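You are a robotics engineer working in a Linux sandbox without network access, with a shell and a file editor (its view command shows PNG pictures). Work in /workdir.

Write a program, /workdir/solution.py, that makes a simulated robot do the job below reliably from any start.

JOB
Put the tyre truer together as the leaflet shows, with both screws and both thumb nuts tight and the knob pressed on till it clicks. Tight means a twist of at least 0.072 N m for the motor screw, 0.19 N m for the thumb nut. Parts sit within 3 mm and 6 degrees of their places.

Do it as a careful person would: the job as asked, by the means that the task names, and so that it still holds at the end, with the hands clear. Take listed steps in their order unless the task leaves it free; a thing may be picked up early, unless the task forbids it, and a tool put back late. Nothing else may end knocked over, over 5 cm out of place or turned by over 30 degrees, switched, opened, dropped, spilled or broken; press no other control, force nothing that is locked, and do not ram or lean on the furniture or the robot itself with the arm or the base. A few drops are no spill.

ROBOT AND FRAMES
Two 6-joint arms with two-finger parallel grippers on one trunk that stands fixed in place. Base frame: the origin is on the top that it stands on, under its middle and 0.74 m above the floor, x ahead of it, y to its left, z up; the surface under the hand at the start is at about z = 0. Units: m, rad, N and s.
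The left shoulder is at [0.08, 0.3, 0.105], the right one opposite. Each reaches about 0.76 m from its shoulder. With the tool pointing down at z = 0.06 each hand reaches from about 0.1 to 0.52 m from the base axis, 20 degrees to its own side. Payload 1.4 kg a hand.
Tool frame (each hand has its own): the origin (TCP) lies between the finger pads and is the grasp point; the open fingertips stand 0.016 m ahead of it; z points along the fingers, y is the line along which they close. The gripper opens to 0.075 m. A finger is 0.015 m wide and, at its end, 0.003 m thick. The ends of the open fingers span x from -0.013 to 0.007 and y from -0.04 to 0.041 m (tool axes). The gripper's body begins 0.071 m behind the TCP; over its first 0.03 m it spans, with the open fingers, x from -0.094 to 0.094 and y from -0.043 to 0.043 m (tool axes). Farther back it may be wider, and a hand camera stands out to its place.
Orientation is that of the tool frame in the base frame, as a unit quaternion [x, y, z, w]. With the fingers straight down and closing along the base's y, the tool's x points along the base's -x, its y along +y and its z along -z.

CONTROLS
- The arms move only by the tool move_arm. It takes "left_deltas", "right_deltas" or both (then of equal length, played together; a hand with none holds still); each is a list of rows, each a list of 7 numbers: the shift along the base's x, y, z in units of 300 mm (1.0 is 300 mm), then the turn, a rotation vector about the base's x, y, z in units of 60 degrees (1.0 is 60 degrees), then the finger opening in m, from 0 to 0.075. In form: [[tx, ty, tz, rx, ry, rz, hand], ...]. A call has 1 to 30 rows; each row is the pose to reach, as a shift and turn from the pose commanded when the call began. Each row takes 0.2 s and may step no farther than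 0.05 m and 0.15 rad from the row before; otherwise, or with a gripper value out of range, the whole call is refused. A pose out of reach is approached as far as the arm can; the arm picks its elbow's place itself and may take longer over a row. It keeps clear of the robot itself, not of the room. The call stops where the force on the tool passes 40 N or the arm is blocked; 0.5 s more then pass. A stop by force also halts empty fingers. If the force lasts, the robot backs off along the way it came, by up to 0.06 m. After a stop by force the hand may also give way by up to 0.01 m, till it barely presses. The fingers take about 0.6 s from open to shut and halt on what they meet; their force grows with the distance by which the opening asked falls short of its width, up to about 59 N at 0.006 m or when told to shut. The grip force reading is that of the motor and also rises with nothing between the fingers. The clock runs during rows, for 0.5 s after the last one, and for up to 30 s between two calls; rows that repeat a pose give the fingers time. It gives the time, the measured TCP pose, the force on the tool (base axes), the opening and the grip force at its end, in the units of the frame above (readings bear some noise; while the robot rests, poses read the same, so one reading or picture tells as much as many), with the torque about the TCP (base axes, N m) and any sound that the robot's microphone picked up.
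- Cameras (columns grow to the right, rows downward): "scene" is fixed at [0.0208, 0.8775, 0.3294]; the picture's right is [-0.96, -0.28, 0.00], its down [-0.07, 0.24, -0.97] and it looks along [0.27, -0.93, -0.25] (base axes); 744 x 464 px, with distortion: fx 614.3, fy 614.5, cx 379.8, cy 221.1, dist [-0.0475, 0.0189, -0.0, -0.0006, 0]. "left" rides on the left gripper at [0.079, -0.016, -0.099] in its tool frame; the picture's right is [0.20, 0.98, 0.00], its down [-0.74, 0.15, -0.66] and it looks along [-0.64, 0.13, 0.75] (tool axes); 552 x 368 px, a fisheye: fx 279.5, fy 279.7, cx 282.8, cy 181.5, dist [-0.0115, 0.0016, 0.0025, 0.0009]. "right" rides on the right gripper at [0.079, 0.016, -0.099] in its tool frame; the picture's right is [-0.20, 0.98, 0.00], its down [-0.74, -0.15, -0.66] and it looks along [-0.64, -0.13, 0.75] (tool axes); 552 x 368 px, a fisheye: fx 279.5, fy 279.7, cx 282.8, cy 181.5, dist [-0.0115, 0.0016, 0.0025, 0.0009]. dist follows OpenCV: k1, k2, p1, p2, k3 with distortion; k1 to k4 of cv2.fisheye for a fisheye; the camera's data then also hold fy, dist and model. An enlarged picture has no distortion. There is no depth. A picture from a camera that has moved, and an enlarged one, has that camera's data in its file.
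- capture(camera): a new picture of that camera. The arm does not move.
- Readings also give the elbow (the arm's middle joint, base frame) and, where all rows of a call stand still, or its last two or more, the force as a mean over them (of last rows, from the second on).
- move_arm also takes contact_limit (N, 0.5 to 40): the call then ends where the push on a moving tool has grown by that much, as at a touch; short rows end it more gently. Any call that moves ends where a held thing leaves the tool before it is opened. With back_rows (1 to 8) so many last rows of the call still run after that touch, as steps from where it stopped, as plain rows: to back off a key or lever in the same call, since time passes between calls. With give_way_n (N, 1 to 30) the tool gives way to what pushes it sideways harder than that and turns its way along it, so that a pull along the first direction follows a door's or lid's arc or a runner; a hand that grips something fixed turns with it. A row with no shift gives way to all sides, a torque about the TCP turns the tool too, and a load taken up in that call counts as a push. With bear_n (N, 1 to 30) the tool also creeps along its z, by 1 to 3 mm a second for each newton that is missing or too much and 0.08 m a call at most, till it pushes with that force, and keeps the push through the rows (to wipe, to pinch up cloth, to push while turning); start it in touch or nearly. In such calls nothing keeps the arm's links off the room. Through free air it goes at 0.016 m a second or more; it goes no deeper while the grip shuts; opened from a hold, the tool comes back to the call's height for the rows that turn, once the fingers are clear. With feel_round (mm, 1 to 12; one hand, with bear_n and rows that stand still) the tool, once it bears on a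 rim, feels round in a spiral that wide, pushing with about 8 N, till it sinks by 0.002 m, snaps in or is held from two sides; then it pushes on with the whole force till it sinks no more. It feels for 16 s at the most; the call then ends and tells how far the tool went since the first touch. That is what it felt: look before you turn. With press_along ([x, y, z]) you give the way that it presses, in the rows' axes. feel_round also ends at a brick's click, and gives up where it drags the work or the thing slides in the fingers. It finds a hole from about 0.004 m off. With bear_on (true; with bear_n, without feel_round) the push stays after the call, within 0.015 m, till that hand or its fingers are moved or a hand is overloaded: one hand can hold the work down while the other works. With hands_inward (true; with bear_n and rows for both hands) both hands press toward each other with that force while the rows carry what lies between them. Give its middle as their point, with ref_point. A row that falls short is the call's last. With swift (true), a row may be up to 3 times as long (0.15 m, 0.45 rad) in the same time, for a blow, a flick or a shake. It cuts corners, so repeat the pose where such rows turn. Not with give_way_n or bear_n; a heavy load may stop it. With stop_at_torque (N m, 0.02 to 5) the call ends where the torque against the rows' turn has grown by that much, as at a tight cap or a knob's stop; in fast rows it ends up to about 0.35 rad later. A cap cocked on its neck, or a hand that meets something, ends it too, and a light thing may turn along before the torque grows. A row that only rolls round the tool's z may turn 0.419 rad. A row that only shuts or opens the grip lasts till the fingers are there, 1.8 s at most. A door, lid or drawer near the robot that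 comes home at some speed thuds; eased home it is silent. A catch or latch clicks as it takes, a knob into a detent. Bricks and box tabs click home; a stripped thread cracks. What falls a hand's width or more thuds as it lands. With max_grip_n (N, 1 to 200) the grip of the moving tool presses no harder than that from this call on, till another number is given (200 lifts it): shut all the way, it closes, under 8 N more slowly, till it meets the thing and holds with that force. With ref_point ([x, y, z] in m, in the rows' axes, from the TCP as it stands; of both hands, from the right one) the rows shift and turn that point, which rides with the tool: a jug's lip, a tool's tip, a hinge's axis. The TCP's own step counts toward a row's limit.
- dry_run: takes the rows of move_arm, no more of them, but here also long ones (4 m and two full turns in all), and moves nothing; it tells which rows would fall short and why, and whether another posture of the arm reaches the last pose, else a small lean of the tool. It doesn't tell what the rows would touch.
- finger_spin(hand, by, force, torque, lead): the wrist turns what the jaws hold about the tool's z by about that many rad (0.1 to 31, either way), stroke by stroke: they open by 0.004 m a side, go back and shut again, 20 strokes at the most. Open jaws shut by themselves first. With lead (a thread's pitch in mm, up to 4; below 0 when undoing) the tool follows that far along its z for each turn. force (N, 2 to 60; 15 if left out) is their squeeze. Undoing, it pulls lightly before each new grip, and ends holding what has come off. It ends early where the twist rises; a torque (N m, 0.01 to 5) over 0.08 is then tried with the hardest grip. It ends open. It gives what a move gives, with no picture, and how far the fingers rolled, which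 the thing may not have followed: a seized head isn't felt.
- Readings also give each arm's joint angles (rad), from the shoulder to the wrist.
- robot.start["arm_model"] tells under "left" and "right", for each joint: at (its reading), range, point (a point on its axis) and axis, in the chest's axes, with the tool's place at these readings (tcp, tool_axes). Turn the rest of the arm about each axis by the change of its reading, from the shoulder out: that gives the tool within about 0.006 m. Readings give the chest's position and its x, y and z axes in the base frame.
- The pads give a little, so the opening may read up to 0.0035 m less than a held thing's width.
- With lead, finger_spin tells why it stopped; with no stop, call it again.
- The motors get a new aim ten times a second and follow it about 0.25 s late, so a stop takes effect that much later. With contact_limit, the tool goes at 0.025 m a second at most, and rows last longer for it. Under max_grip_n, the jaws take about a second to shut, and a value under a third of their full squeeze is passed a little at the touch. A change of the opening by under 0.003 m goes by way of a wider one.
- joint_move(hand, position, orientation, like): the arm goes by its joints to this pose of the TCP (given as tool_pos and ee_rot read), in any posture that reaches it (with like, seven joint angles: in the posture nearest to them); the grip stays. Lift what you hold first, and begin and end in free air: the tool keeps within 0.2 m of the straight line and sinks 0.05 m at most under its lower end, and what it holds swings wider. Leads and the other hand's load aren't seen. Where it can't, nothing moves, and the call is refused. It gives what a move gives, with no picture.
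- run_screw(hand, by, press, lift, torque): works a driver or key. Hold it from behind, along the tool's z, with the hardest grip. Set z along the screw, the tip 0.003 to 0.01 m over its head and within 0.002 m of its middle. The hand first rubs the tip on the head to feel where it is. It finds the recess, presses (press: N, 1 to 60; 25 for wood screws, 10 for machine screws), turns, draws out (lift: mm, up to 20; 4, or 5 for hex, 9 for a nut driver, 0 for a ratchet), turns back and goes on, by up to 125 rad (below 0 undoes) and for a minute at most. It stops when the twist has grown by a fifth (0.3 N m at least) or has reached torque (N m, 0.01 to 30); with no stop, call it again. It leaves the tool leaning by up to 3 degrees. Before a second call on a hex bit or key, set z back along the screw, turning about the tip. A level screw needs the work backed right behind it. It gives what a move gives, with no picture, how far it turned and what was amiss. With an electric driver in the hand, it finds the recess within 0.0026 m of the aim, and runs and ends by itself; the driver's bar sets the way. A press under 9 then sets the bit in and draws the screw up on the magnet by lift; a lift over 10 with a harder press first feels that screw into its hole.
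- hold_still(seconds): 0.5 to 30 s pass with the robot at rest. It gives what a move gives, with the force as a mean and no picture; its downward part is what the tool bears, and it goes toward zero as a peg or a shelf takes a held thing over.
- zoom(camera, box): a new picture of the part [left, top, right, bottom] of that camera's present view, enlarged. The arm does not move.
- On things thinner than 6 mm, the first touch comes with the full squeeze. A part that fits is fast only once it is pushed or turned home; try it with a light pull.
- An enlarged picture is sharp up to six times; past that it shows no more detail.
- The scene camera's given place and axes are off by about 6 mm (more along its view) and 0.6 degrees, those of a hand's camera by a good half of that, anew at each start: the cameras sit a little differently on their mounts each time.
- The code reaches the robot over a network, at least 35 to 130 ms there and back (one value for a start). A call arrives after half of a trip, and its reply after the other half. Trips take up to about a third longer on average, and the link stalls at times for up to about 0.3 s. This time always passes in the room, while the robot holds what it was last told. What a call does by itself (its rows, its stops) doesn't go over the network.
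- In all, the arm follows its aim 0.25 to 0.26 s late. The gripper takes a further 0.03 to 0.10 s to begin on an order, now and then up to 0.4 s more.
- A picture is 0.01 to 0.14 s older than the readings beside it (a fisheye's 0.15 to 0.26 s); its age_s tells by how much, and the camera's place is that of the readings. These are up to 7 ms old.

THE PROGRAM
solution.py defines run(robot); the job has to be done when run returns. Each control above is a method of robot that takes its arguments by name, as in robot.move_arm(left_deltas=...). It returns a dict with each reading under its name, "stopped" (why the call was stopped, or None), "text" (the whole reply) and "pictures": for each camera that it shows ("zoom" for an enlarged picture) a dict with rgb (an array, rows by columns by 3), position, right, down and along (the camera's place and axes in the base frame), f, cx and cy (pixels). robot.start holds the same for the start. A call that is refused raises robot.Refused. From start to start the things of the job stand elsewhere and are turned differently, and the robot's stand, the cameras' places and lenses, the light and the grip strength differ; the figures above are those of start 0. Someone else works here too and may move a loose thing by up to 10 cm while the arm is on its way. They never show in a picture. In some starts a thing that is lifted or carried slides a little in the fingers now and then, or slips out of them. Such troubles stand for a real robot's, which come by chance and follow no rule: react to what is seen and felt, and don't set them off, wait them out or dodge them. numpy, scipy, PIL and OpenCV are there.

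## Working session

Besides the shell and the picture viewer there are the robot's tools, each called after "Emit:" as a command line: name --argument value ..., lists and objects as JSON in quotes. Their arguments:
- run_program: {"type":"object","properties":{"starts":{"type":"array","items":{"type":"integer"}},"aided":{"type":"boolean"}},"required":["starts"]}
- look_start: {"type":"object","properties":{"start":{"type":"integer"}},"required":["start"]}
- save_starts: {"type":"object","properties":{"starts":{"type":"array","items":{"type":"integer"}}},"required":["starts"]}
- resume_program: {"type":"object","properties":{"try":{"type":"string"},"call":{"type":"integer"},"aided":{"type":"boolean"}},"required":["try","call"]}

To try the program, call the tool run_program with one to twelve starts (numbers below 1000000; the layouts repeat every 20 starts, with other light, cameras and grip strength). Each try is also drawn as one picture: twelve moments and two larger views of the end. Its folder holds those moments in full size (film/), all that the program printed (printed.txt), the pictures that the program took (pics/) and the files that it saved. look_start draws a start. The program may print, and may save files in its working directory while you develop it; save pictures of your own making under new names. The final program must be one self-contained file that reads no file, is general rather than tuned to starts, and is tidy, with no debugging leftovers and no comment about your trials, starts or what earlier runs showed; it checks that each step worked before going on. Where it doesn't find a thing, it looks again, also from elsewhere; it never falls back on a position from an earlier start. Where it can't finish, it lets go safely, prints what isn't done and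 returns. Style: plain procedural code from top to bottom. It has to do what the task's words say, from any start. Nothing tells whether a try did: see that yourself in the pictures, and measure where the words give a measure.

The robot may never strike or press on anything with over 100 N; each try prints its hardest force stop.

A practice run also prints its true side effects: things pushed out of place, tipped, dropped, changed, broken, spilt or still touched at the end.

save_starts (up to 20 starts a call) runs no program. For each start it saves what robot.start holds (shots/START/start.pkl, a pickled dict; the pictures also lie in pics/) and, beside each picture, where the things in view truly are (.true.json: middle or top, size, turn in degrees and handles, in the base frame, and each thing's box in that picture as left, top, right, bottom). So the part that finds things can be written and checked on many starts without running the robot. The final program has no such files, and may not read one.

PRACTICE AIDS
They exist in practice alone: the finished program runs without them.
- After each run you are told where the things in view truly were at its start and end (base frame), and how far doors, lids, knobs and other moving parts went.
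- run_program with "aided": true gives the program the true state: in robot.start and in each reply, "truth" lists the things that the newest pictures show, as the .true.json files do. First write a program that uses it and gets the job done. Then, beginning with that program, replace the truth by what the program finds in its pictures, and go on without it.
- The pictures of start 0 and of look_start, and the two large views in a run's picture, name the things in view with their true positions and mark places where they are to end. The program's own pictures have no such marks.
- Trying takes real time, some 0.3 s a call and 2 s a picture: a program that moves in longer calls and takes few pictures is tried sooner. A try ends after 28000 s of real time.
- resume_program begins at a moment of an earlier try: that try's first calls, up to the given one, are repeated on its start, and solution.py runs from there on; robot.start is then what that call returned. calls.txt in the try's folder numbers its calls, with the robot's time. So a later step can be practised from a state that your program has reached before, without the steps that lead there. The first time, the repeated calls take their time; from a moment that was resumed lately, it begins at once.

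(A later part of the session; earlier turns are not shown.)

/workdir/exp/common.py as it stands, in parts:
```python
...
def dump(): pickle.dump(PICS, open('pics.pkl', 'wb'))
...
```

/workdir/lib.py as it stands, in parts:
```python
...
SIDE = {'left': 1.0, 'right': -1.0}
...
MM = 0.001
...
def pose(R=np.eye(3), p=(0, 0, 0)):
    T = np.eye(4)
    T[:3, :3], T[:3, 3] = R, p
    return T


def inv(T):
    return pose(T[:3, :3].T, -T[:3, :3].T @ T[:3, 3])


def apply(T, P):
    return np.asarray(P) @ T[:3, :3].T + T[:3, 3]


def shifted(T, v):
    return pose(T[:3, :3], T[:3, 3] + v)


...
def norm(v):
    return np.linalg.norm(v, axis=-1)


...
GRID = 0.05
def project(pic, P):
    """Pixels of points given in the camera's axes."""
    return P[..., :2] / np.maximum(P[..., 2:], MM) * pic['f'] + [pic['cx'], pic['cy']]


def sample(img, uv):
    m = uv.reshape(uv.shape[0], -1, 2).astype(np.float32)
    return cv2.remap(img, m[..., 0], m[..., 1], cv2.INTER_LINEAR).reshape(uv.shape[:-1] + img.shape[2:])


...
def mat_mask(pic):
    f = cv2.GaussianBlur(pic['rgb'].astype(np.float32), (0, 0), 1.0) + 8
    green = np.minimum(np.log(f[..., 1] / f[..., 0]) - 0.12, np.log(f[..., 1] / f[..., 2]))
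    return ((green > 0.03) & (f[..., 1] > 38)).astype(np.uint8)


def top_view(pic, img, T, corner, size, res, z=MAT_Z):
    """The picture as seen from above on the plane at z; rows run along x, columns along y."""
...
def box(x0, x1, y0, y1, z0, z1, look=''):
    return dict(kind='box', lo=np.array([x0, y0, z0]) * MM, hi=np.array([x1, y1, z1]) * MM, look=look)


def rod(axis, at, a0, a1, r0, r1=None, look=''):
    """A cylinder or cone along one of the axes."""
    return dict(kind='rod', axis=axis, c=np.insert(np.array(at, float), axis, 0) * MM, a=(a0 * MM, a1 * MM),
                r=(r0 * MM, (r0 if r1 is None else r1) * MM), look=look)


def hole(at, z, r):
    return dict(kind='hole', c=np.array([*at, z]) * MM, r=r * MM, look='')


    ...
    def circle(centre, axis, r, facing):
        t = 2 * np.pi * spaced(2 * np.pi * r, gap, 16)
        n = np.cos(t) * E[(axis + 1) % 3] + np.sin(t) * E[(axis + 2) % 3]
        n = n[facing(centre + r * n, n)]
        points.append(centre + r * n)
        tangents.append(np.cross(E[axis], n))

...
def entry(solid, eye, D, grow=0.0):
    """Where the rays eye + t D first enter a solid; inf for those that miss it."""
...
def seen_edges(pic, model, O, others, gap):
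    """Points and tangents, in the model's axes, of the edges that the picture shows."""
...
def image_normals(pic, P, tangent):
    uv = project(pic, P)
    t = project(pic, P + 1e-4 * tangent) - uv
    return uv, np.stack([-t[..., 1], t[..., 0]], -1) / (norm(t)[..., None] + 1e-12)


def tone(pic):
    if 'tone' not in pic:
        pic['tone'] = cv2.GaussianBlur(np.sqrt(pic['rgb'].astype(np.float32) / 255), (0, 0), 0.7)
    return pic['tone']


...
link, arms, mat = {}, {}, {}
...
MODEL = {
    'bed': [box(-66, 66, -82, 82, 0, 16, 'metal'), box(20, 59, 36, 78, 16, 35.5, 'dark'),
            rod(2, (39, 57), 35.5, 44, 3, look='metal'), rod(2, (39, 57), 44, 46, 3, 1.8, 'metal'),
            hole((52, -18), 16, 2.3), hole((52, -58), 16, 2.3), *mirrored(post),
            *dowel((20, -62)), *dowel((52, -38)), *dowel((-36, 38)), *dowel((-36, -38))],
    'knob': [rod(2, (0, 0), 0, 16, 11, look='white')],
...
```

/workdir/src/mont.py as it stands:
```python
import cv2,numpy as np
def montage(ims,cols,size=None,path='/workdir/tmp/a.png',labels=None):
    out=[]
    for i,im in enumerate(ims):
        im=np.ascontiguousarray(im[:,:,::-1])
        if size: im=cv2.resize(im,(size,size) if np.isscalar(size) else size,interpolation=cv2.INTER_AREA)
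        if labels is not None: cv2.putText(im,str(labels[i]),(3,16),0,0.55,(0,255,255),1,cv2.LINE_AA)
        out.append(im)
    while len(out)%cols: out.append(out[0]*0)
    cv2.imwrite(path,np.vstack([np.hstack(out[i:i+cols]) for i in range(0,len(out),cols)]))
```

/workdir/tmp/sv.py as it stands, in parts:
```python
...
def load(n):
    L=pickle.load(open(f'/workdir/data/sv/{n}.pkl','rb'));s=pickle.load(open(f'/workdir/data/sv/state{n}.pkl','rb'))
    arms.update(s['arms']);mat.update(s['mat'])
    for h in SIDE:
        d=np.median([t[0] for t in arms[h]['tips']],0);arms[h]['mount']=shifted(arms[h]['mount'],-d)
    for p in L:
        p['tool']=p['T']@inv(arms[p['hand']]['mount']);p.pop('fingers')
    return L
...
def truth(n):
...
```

View /workdir/tmp/a.png

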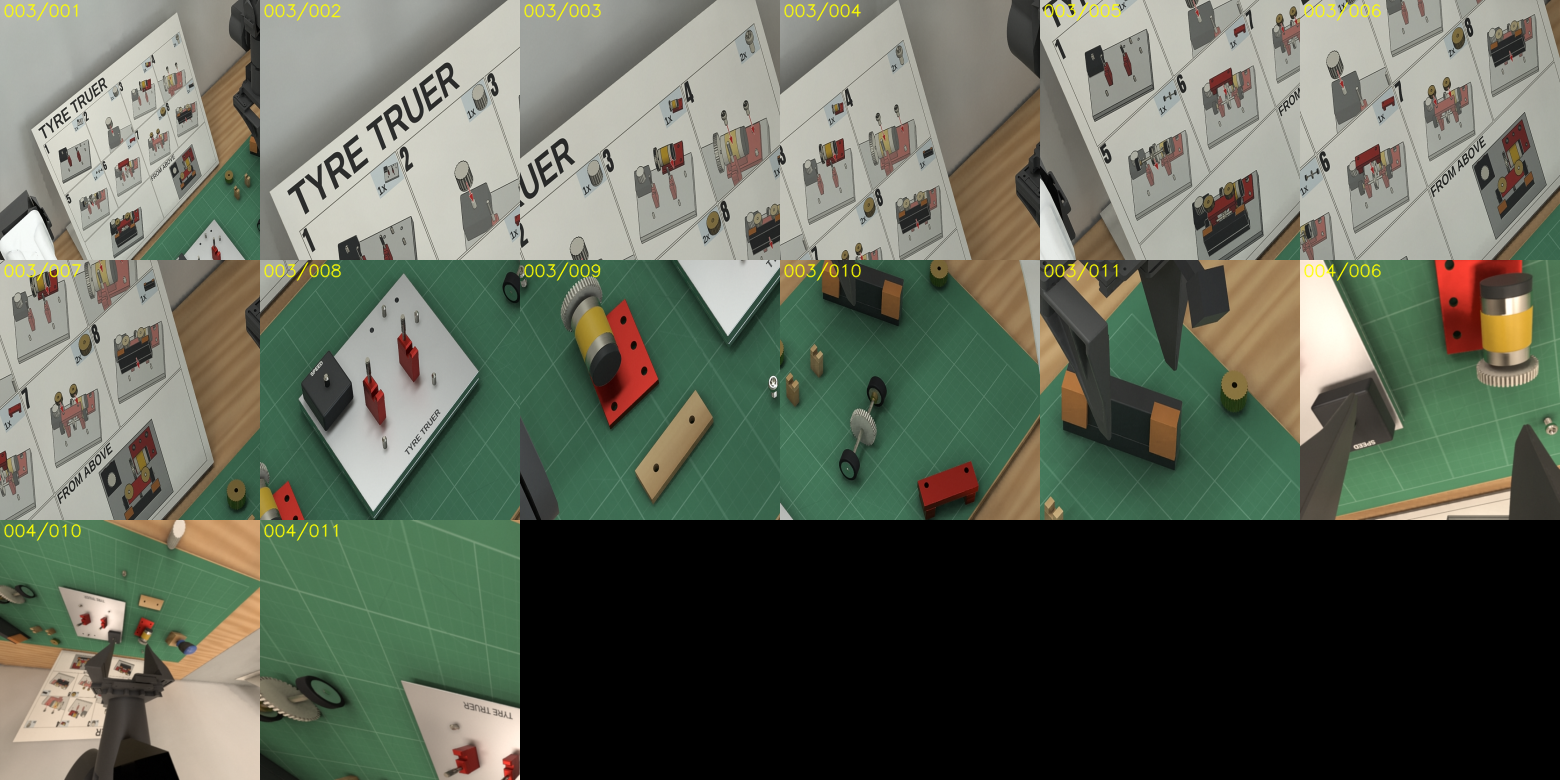

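```bash
cd /workdir
cat > tmp/t.py <<'E'
from sv import *
import time
BOARD=np.array([0.16,0.425])
def board_centre(pics):
    corner,size=np.array([-0.1,-0.85]),(90,170)
    votes=sum(top_view(p,np.where(np.arange(552)[:,None]<260,mat_mask(p)-0.3,0).astype(np.float32),p['T'],corner,size,0.01) for p in pics)
    votes=np.clip(votes,-0.5,1)
    xy=corner+0.01*np.stack(np.indices(size),-1)
    centres=mat['origin']+GRID*np.array([(i,j) for i in range(3,12) for j in range(-6,7)])
    s=np.array([votes[(np.abs(xy-c)<BOARD).all(-1)].sum() for c in centres]);o=np.argsort(-s)
    return centres[o[0]],s[o[0]]-s[o[1]]
for n in range(20):
    L=load(n);t=time.time();r=[board_centre([p for p in L if p['hand']==h]) for h in SIDE]
    print(n,r[0][0]*1e3,round(r[0][1]),r[1][0]*1e3,round(r[1][1]),truth(n)[1]*1e3,round(time.time()-t,2),mat['origin'])
E
cd tmp && python t.py
```

```text
0 [376.8  76.8] 49 [376.8  76.8] 32 [376.8  76.8] 0.18 [0.03 0.03]
1 [322.84 -73.85] 80 [322.84 -73.85] 8 [322.84 -73.85] 0.17 [-0.03 -0.02]
2 [365.23 -35.51] 32 [365.23 -35.51] 76 [365.23 -35.51] 0.15 [0.02 0.01]
3 [362.73 -25.31] 32 [362.73 -25.31] 78 [362.73 -25.31] 0.19 [0.01 0.02]
4 [ 372.7  -127.07] 32 [ 322.7  -127.07] 13 [ 372.7  -127.07] 0.14 [0.02 0.02]
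5 [320.34  72.33] 10 [320.34  72.33] 80 [320.34  72.33] 0.18 [-0.03  0.02]
6 [369.75 -27.08] 32 [369.75 -27.08] 65 [369.75 -27.08] 0.16 [-0.03 -0.03]
7 [357.47   4.31] 28 [357.47   4.31] 89 [357.47   4.31] 0.19 [-0.04  0.  ]
8 [366.21  21.96] 37 [416.21  21.96] 81 [366.21  21.96] 0.15 [0.02 0.02]
9 [331.35 -62.41] 80 [331.35 -62.41] 29 [331.35 -62.41] 0.19 [-0.02  0.04]
10 [310.43  14.63] 28 [310.43  14.63] 88 [310.43  14.63] 0.14 [0.01 0.01]
11 [367.18  79.1 ] 37 [367.18  79.1 ] 80 [367.18  79.1 ] 0.19 [0.02 0.03]
12 [366.74 -20.52] 80 [366.74 -20.52] 68 [366.74 -20.52] 0.16 [-0.03 -0.02]
13 [312.7  -74.33] 80 [362.7  -74.33] 34 [312.7  -74.33] 0.19 [-0.04  0.03]
14 [318.9   25.28] 56 [318.9   25.28] 49 [318.9   25.28] 0.15 [ 0.02 -0.02]
15 [363.86 -26.67] 32 [363.86 -26.67] 71 [363.86 -26.67] 0.18 [ 0.01 -0.03]
16 [372.24 -80.64] 80 [372.24 -80.64] 33 [372.24 -80.64] 0.15 [ 0.02 -0.03]
17 [371.05  19.07] 80 [371.05  19.07] 84 [371.05  19.07] 0.19 [0.02 0.02]
18 [368.79 -22.03] 81 [368.79 -22.03] 60 [368.79 -22.03] 0.15 [0.02 0.03]
19 [311.56  22.88] 21 [311.56  22.88] 89 [311.56  22.88] 0.19 [-0.04 -0.03]
```

```bash
cd /workdir && cat src/dimfit.py | head -40; cat > tmp/t.py <<'E'
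from sv import *
import pickle
# repair cell slips in the stored surveys
for n,d in ((4,0.05),(8,-0.05),(13,-0.05)):
    f=f'/workdir/data/sv/{n}.pkl';L=pickle.load(open(f,'rb'))
    if 'repaired' in L[0]: continue
    for p in L:
        if p['hand']=='right': p['T']=shifted(p['T'],[d,0,0])
    L[0]['repaired']=1;pickle.dump(L,open(f,'wb'))
M={'driver':[box(-22,22,-22,22,0,32),rod(2,(0,0),40,97,16)],'strip':[box(-11,11,-33,33,0,8)],'rests':[box(-9,9,-27,-19,0,34),box(-9,9,19,27,0,34)]}
at={'driver':(0.019,0.296),'strip':(-0.1,0.155),'rests':(0.08,-0.195)}
ims=[]
for n in (7,6):
  L=load(n);b=truth(n)[1]
  for k in M:
    O=pose(p=[*(b+at[k]),0.006]);c=[]
    for p in L:
        q=apply(inv(p['T']),O[:3,3]+[0,0,0.02]);uv=project(p,q)
        if q[2]>0 and 50<uv[0]<500 and 40<uv[1]<200:c.append((q[2],id(p),p,uv))
    for _,_,p,uv in sorted(c)[:3]:
        s=4;x0,y0=(uv-50).astype(int);im=cv2.warpAffine(p['rgb'],np.array([[s,0,-s*x0],[0,s,-s*y0]],float),(400,400),flags=cv2.INTER_CUBIC)
        P,_=seen_edges(p,M[k],O,(),0.002)
        for u in (project(p,apply(inv(p['T'])@O,P))-[x0,y0])*s:cv2.circle(im,(int(u[0]),int(u[1])),1,(0,255,255),-1)
        ims.append(im)
montage(ims,5,size=330)
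E
cd tmp && python t.py
```

```text
from edge import *
from mont import *
import pickle
def dimfit(pics,build,par,O,fixed=(),reaches=(14,10,7,5,4,3,3,2.5,2.5),cam_sig=(0.0003,0.001),free=(0,1,5),skip=('x',),gap=0.0015):
    names=[k for k in par if k not in fixed];par=dict(par)
    keys=sorted({tuple(p['T'].ravel()) for p in pics});ci=[keys.index(tuple(p['T'].ravel())) for p in pics]
    cd=np.zeros((len(keys),6));n=len(names);par0=dict(par)
    for reach in reaches:
        N=n+6+6*len(keys);H=np.zeros((N,N));g=np.zeros(N);E=[]
        model=build(**par);pert=[build(**{**par,k:par[k]+1e-3}) for k in names]
        for p,c in zip(pics,ci):
            C=nudge(p['T'],cd[c]);M=inv(C)@O;eye=inv(M)[:3,3]
            P,Tn,F,idx=all_edges(model,eye,gap)
            Pc=apply(M,P);uv,nr=image_normals(p,Pc,Tn@M[:3,:3].T)
            ok=F&~hidden(model,eye,P)&(uv>5).all(1)&(uv<np.array(p['rgb'].shape[1::-1])-5).all(1)&np.array([model[i]['look'] not in skip for i in idx])
            if 'block' in p: ok&=sample(p['block'],uv[None])[0]==0
            if ok.sum()<5:continue
            uv,nr=uv[ok],nr[ok];e,st=find_edges(p,uv,nr,reach)
            Jm=np.zeros((ok.sum(),N))
            for j,m in enumerate(pert):
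                Q=all_edges(m,eye,gap)[0]
                if len(Q)==len(P):Jm[:,j]=((project(p,apply(M,Q[ok]))-uv)*nr).sum(1)/1e-3
            for j in range(6):
                d=np.eye(6)[j]*1e-6
                Jm[:,n+j]=((project(p,apply(inv(C)@nudge(O,d),P[ok]))-uv)*nr).sum(1)/1e-6
                Jm[:,n+6+6*c+j]=((project(p,apply(inv(nudge(C,d))@O,P[ok]))-uv)*nr).sum(1)/1e-6
            w=np.clip((st-0.02)/0.1,0,1)/(1+(e/(0.35*reach))**2)**2/1.5**2
            H+=Jm.T@(Jm*w[:,None]);g+=Jm.T@(w*e);E.append(e[st>0.05])
        pr=np.r_[np.full(n,1/1.5**2),[1 if j in free else 1e14 for j in range(6)],np.tile(np.repeat(1/np.array(cam_sig)**2,3),len(keys))]
        cur=np.r_[[par[k]-par0[k] for k in names],np.zeros(6),cd.ravel()]
        d=np.linalg.solve(H+np.diag(pr),g-pr*cur)
        for k,x in zip(names,d):par[k]+=x
        O=nudge(O,d[n:n+6]);cd+=d[n+6:].reshape(-1,6)
    sd=np.sqrt(np.diag(np.linalg.inv(H+np.diag(pr))));E=np.concatenate(E)
    print(' '.join(f'{k}={par[k]:.2f}({s:.2f})' for k,s in zip(names,sd)))
    print('O',O[:3,3],np.degrees(rotvec(O[:3,:3])),'mad',np.median(abs(E)),'cams',(cd.std(0)*1000).round(2))
    return par,O,[nudge(p['T'],cd[c]) for p,c in zip(pics,ci)]
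```

View /workdir/tmp/a.png

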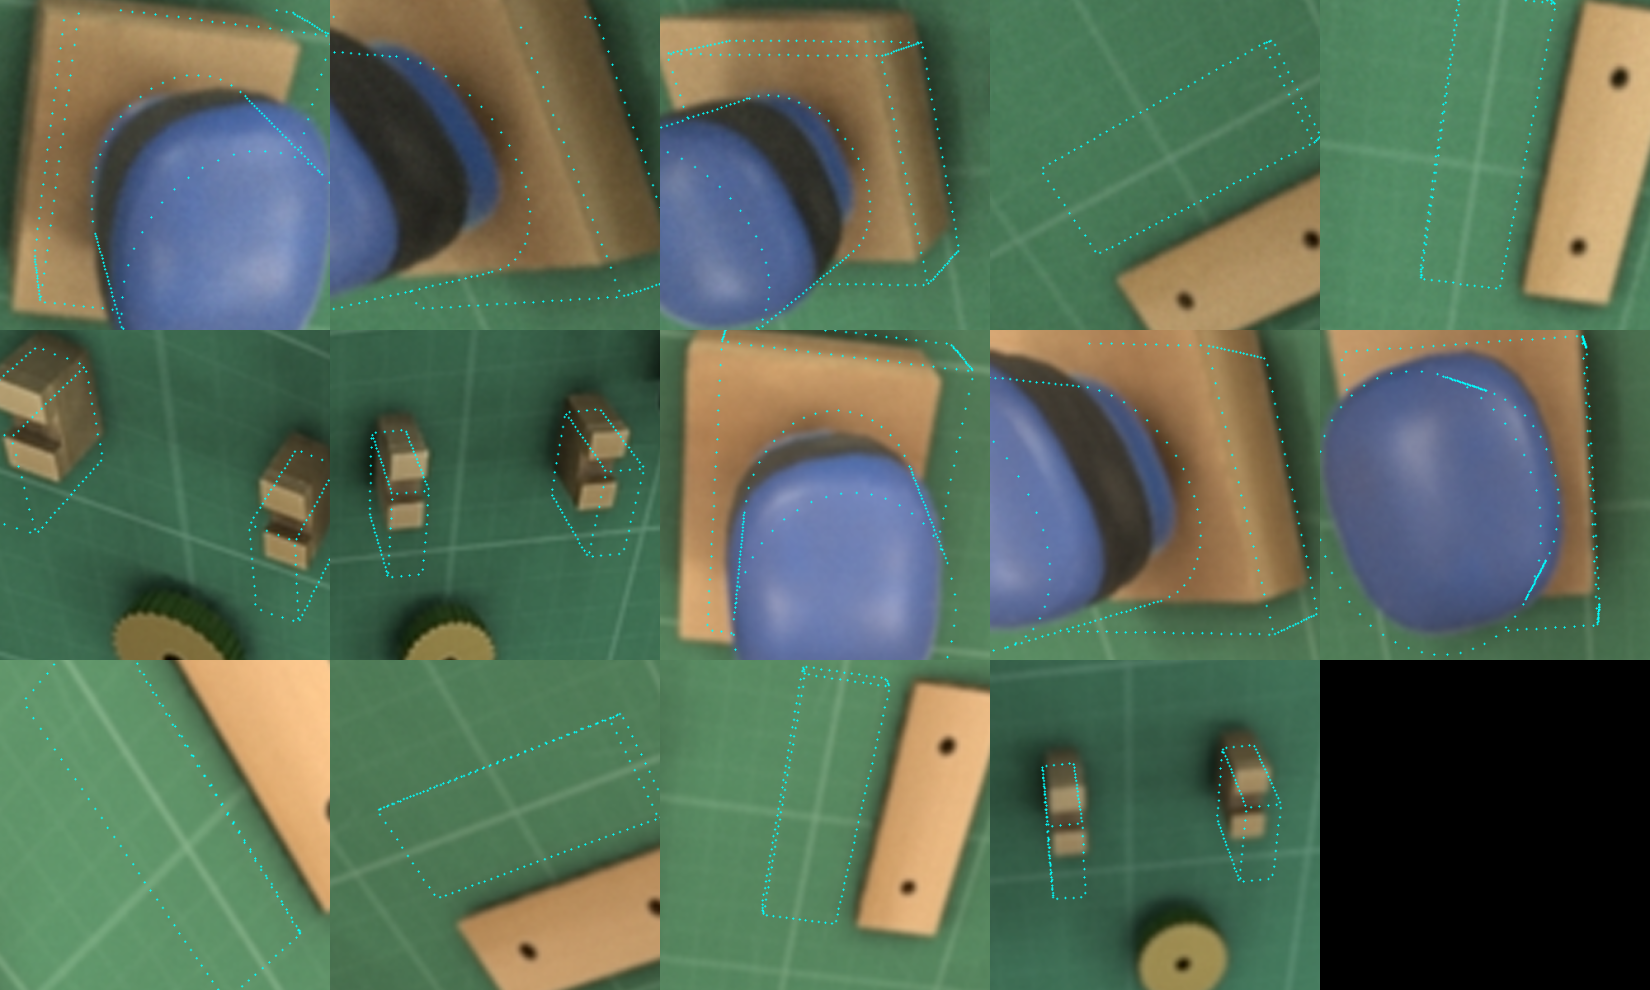

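```bash
cd /workdir && cat > tmp/t.py <<'E'
from sv import *
B={'stand':(lambda x,y,a,b,h:[box(x-a,x+a,y-b,y+b,0,h)],[16,294,22,22,32]),
'strip':(lambda x,y,a,b,h:[box(x-a,x+a,y-b,y+b,0,h),hole((x,y-20),h,2),hole((x,y+20),h,2)],[-70,153,11,33,6]),
'rests':(lambda x,y,a,c,t,h:[box(x-a,x+a,y-c-t,y-c+t,0,h),box(x-a,x+a,y+c-t,y+c+t,0,h)],[80,-195,9,22,4,24])}
for n in (7,6,3):
  L=load(n);b=truth(n)[1];O=pose(p=[*b,0.006])
  for k,(f,par) in B.items():
    par=np.array(par,float);c=[]
    for p in L:
        q=apply(inv(p['T']),O[:3,3]+[par[0]*MM,par[1]*MM,0.02]);uv=project(p,q)
        if q[2]>0 and 50<uv[0]<500 and 40<uv[1]<210 and q[2]<0.35:c.append(p)
    def score(par,w):
        s=0;m=f(*par)
        for p in c:
            P,t=seen_edges(p,m,O,(),0.002);M=inv(p['T'])@O;uv,nr=image_normals(p,apply(M,P),t@M[:3,:3].T)
            if len(P): s+=np.sqrt(norm(sample(tone(p),uv+w*nr)-sample(tone(p),uv-w*nr))).mean()
        return s
    rng=np.random.default_rng(0)
    for w,st in ((4,3),(2,1.5),(1,0.6)):
        best=score(par,w)
        for i in range(90):
            q=par+rng.normal(size=len(par))*st*(rng.random(len(par))<0.5);s=score(q,w)
            if s>best:best,par=s,q
    print(n,k,len(c),par,best/len(c))
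E
cd tmp && python t.py
```

```text
7 stand 7 [ 20.67 290.46  22.43  22.17  32.44] 0.30272192
7 strip 2 [-69.61 155.14  12.15  33.93   5.11] 0.50980693
7 rests 2 [  75.14 -194.8     8.07   21.8     3.76   23.64] 0.34080166
6 stand 5 [ 20.48 289.6   22.51  22.35  31.94] 0.29559746
6 strip 2 [-69.62 154.78  12.11  33.81   4.94] 0.5238177
6 rests 2 [  72.15 -194.13   -0.2    22.79    4.08   22.92] 0.38820314
3 stand 3 [ 20.37 289.97  22.08  22.34  33.11] 0.312573
3 strip 2 [-69.08 154.27  12.15  33.81   3.45] 0.5777074
3 rests 2 [  72.15 -194.06   -0.2    22.79    4.08   23.63] 0.3982036
```

```bash
cd /workdir && cat > tmp/t.py <<'E'
from sv import *
S={}
for n in range(20):
    L=load(n);tr,b,_=truth(n)
    for p in L:
        f=np.log(cv2.GaussianBlur(p['rgb'].astype(np.float32),(0,0),0.6)+6);m=mat_mask(p)>0;m[260:]=0
        if m.sum()<2000: continue
        f-=np.median(f[m],0);F=np.stack([f[...,0]-f[...,1],f[...,2]-f[...,1],f[...,1]],-1)
        v,u=np.mgrid[0:220:2,0:552:2];uv=np.c_[u.ravel(),v.ravel()];D=np.c_[(uv-[p['cx'],p['cy']])/p['f'],np.ones(len(uv))]@p['T'][:3,:3].T;eye=p['T'][:3,3]
        g=eye+D*((0.006-eye[2])/D[:,2])[:,None];px=F[uv[:,1],uv[:,0]];anyhit=np.zeros(len(uv),bool)
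        for k,O,t in tr:
            if k=='driver':continue
            e=apply(inv(O),eye);d=D@O[:3,:3]
            anyhit|=np.array([entry(s,e,d,0.004) for s in MODEL[k]]).min(0)<9
            if t:continue
            a=np.array([entry(s,e,d,-0.001) for s in MODEL[k]]);a2=np.array([entry(s,e,d,0.001) for s in MODEL[k]]);hit=(a.min(0)<9)&(a.argmin(0)==a2.argmin(0))
            for i,s in enumerate(MODEL[k]):
                sel=hit&(a.argmin(0)==i)
                if sel.any():S.setdefault((s['look'],k),[]).append(px[sel][::max(1,sel.sum()//100)])
        d=np.abs(g[:,:2]-b)-[0.16,0.425]
        S.setdefault(('mat',''),[]).append(px[~anyhit&(d.max(1)<-0.005)&(mat_mask(p)[uv[:,1],uv[:,0]]>0)][::50])
        S.setdefault(('wood',''),[]).append(px[~anyhit&(d[:,0]>0.01)&(g[:,0]>0.125)&(g[:,0]<b[0])&(d[:,1]<0)][::20])
W=np.full((900,1600,3),255,np.uint8);rng=np.random.default_rng(0)
col={'mat':(0,160,0),'wood':(200,150,90),'red':(255,0,0),'yellow':(230,230,0),'orange':(255,110,0),'brass':(120,120,0),'metal':(0,200,255),'white':(255,0,255),'dark':(0,0,0),'vague':(0,0,255)}
for k in sorted(S):
    X=np.vstack(S[k]);print(k,len(X),np.percentile(X,[10,50,90],axis=0).T.ravel())
    for x in X[rng.integers(len(X),size=900)]:
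        cv2.circle(W,(int(100+x[0]*240),int(500-x[1]*500)),1,col[k[0]],-1);cv2.circle(W,(int(900+x[0]*240),int(300-x[2]*250)),1,col[k[0]],-1)
cv2.imwrite('/workdir/tmp/a.png',W[...,::-1])
E
cd tmp && python t.py
```

```text
('brass', 'nut') 18665 [ 0.37  0.62  0.66 -0.47 -0.26 -0.05 -0.64  0.05  0.5 ]
('dark', 'bed') 9936 [ 0.41  0.47  0.49  0.19  0.25  0.27 -1.21 -0.58 -0.32]
('dark', 'block') 11420 [ 0.2   0.46  0.5   0.08  0.23  0.27 -1.28 -0.66 -0.41]
('dark', 'motor') 5225 [ 0.44  0.48  0.69  0.14  0.22  0.25 -1.43 -0.92 -0.57]
('dark', 'spindle') 16306 [ 0.11  0.45  0.49  0.02  0.24  0.28 -1.42 -1.06 -0.49]
('mat', '') 127377 [-0.02  0.    0.05 -0.01  0.    0.02 -0.14  0.    0.09]
('metal', 'bed') 25045 [ 0.2   0.48  0.58  0.08  0.24  0.3  -0.67  0.28  0.7 ]
('metal', 'motor') 19521 [ 0.41  0.5   0.54  0.06  0.17  0.22 -0.46  0.06  0.44]
('metal', 'screw') 1309 [ 0.43  0.49  0.53  0.09  0.18  0.26 -0.42  0.    0.41]
('metal', 'spindle') 11940 [ 0.42  0.47  0.51  0.07  0.15  0.21 -0.38  0.05  0.4 ]
('orange', 'block') 19007 [ 0.84  0.88  0.9  -0.33 -0.29 -0.24 -0.55 -0.02  0.06]
('red', 'bed') 29002 [ 1.04  1.54  1.76  0.06  0.14  0.22 -1.45 -1.05 -0.47]
('red', 'clamp') 10666 [ 1.29  1.7   1.78 -0.04  0.09  0.15 -1.51 -0.96 -0.38]
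('red', 'motor') 12160 [ 1.25  1.68  1.83 -0.06  0.09  0.18 -1.89 -0.98 -0.4 ]
('white', 'knob') 9700 [ 0.4   0.48  0.5   0.15  0.22  0.27 -0.28  0.47  0.57]
('wood', '') 49727 [ 0.67  0.69  0.72 -0.08 -0.05 -0.02 -0.03  0.12  0.23]
('yellow', 'motor') 9191 [ 0.59  0.65  0.68 -0.81 -0.65 -0.36 -0.01  0.27  0.4 ]
```

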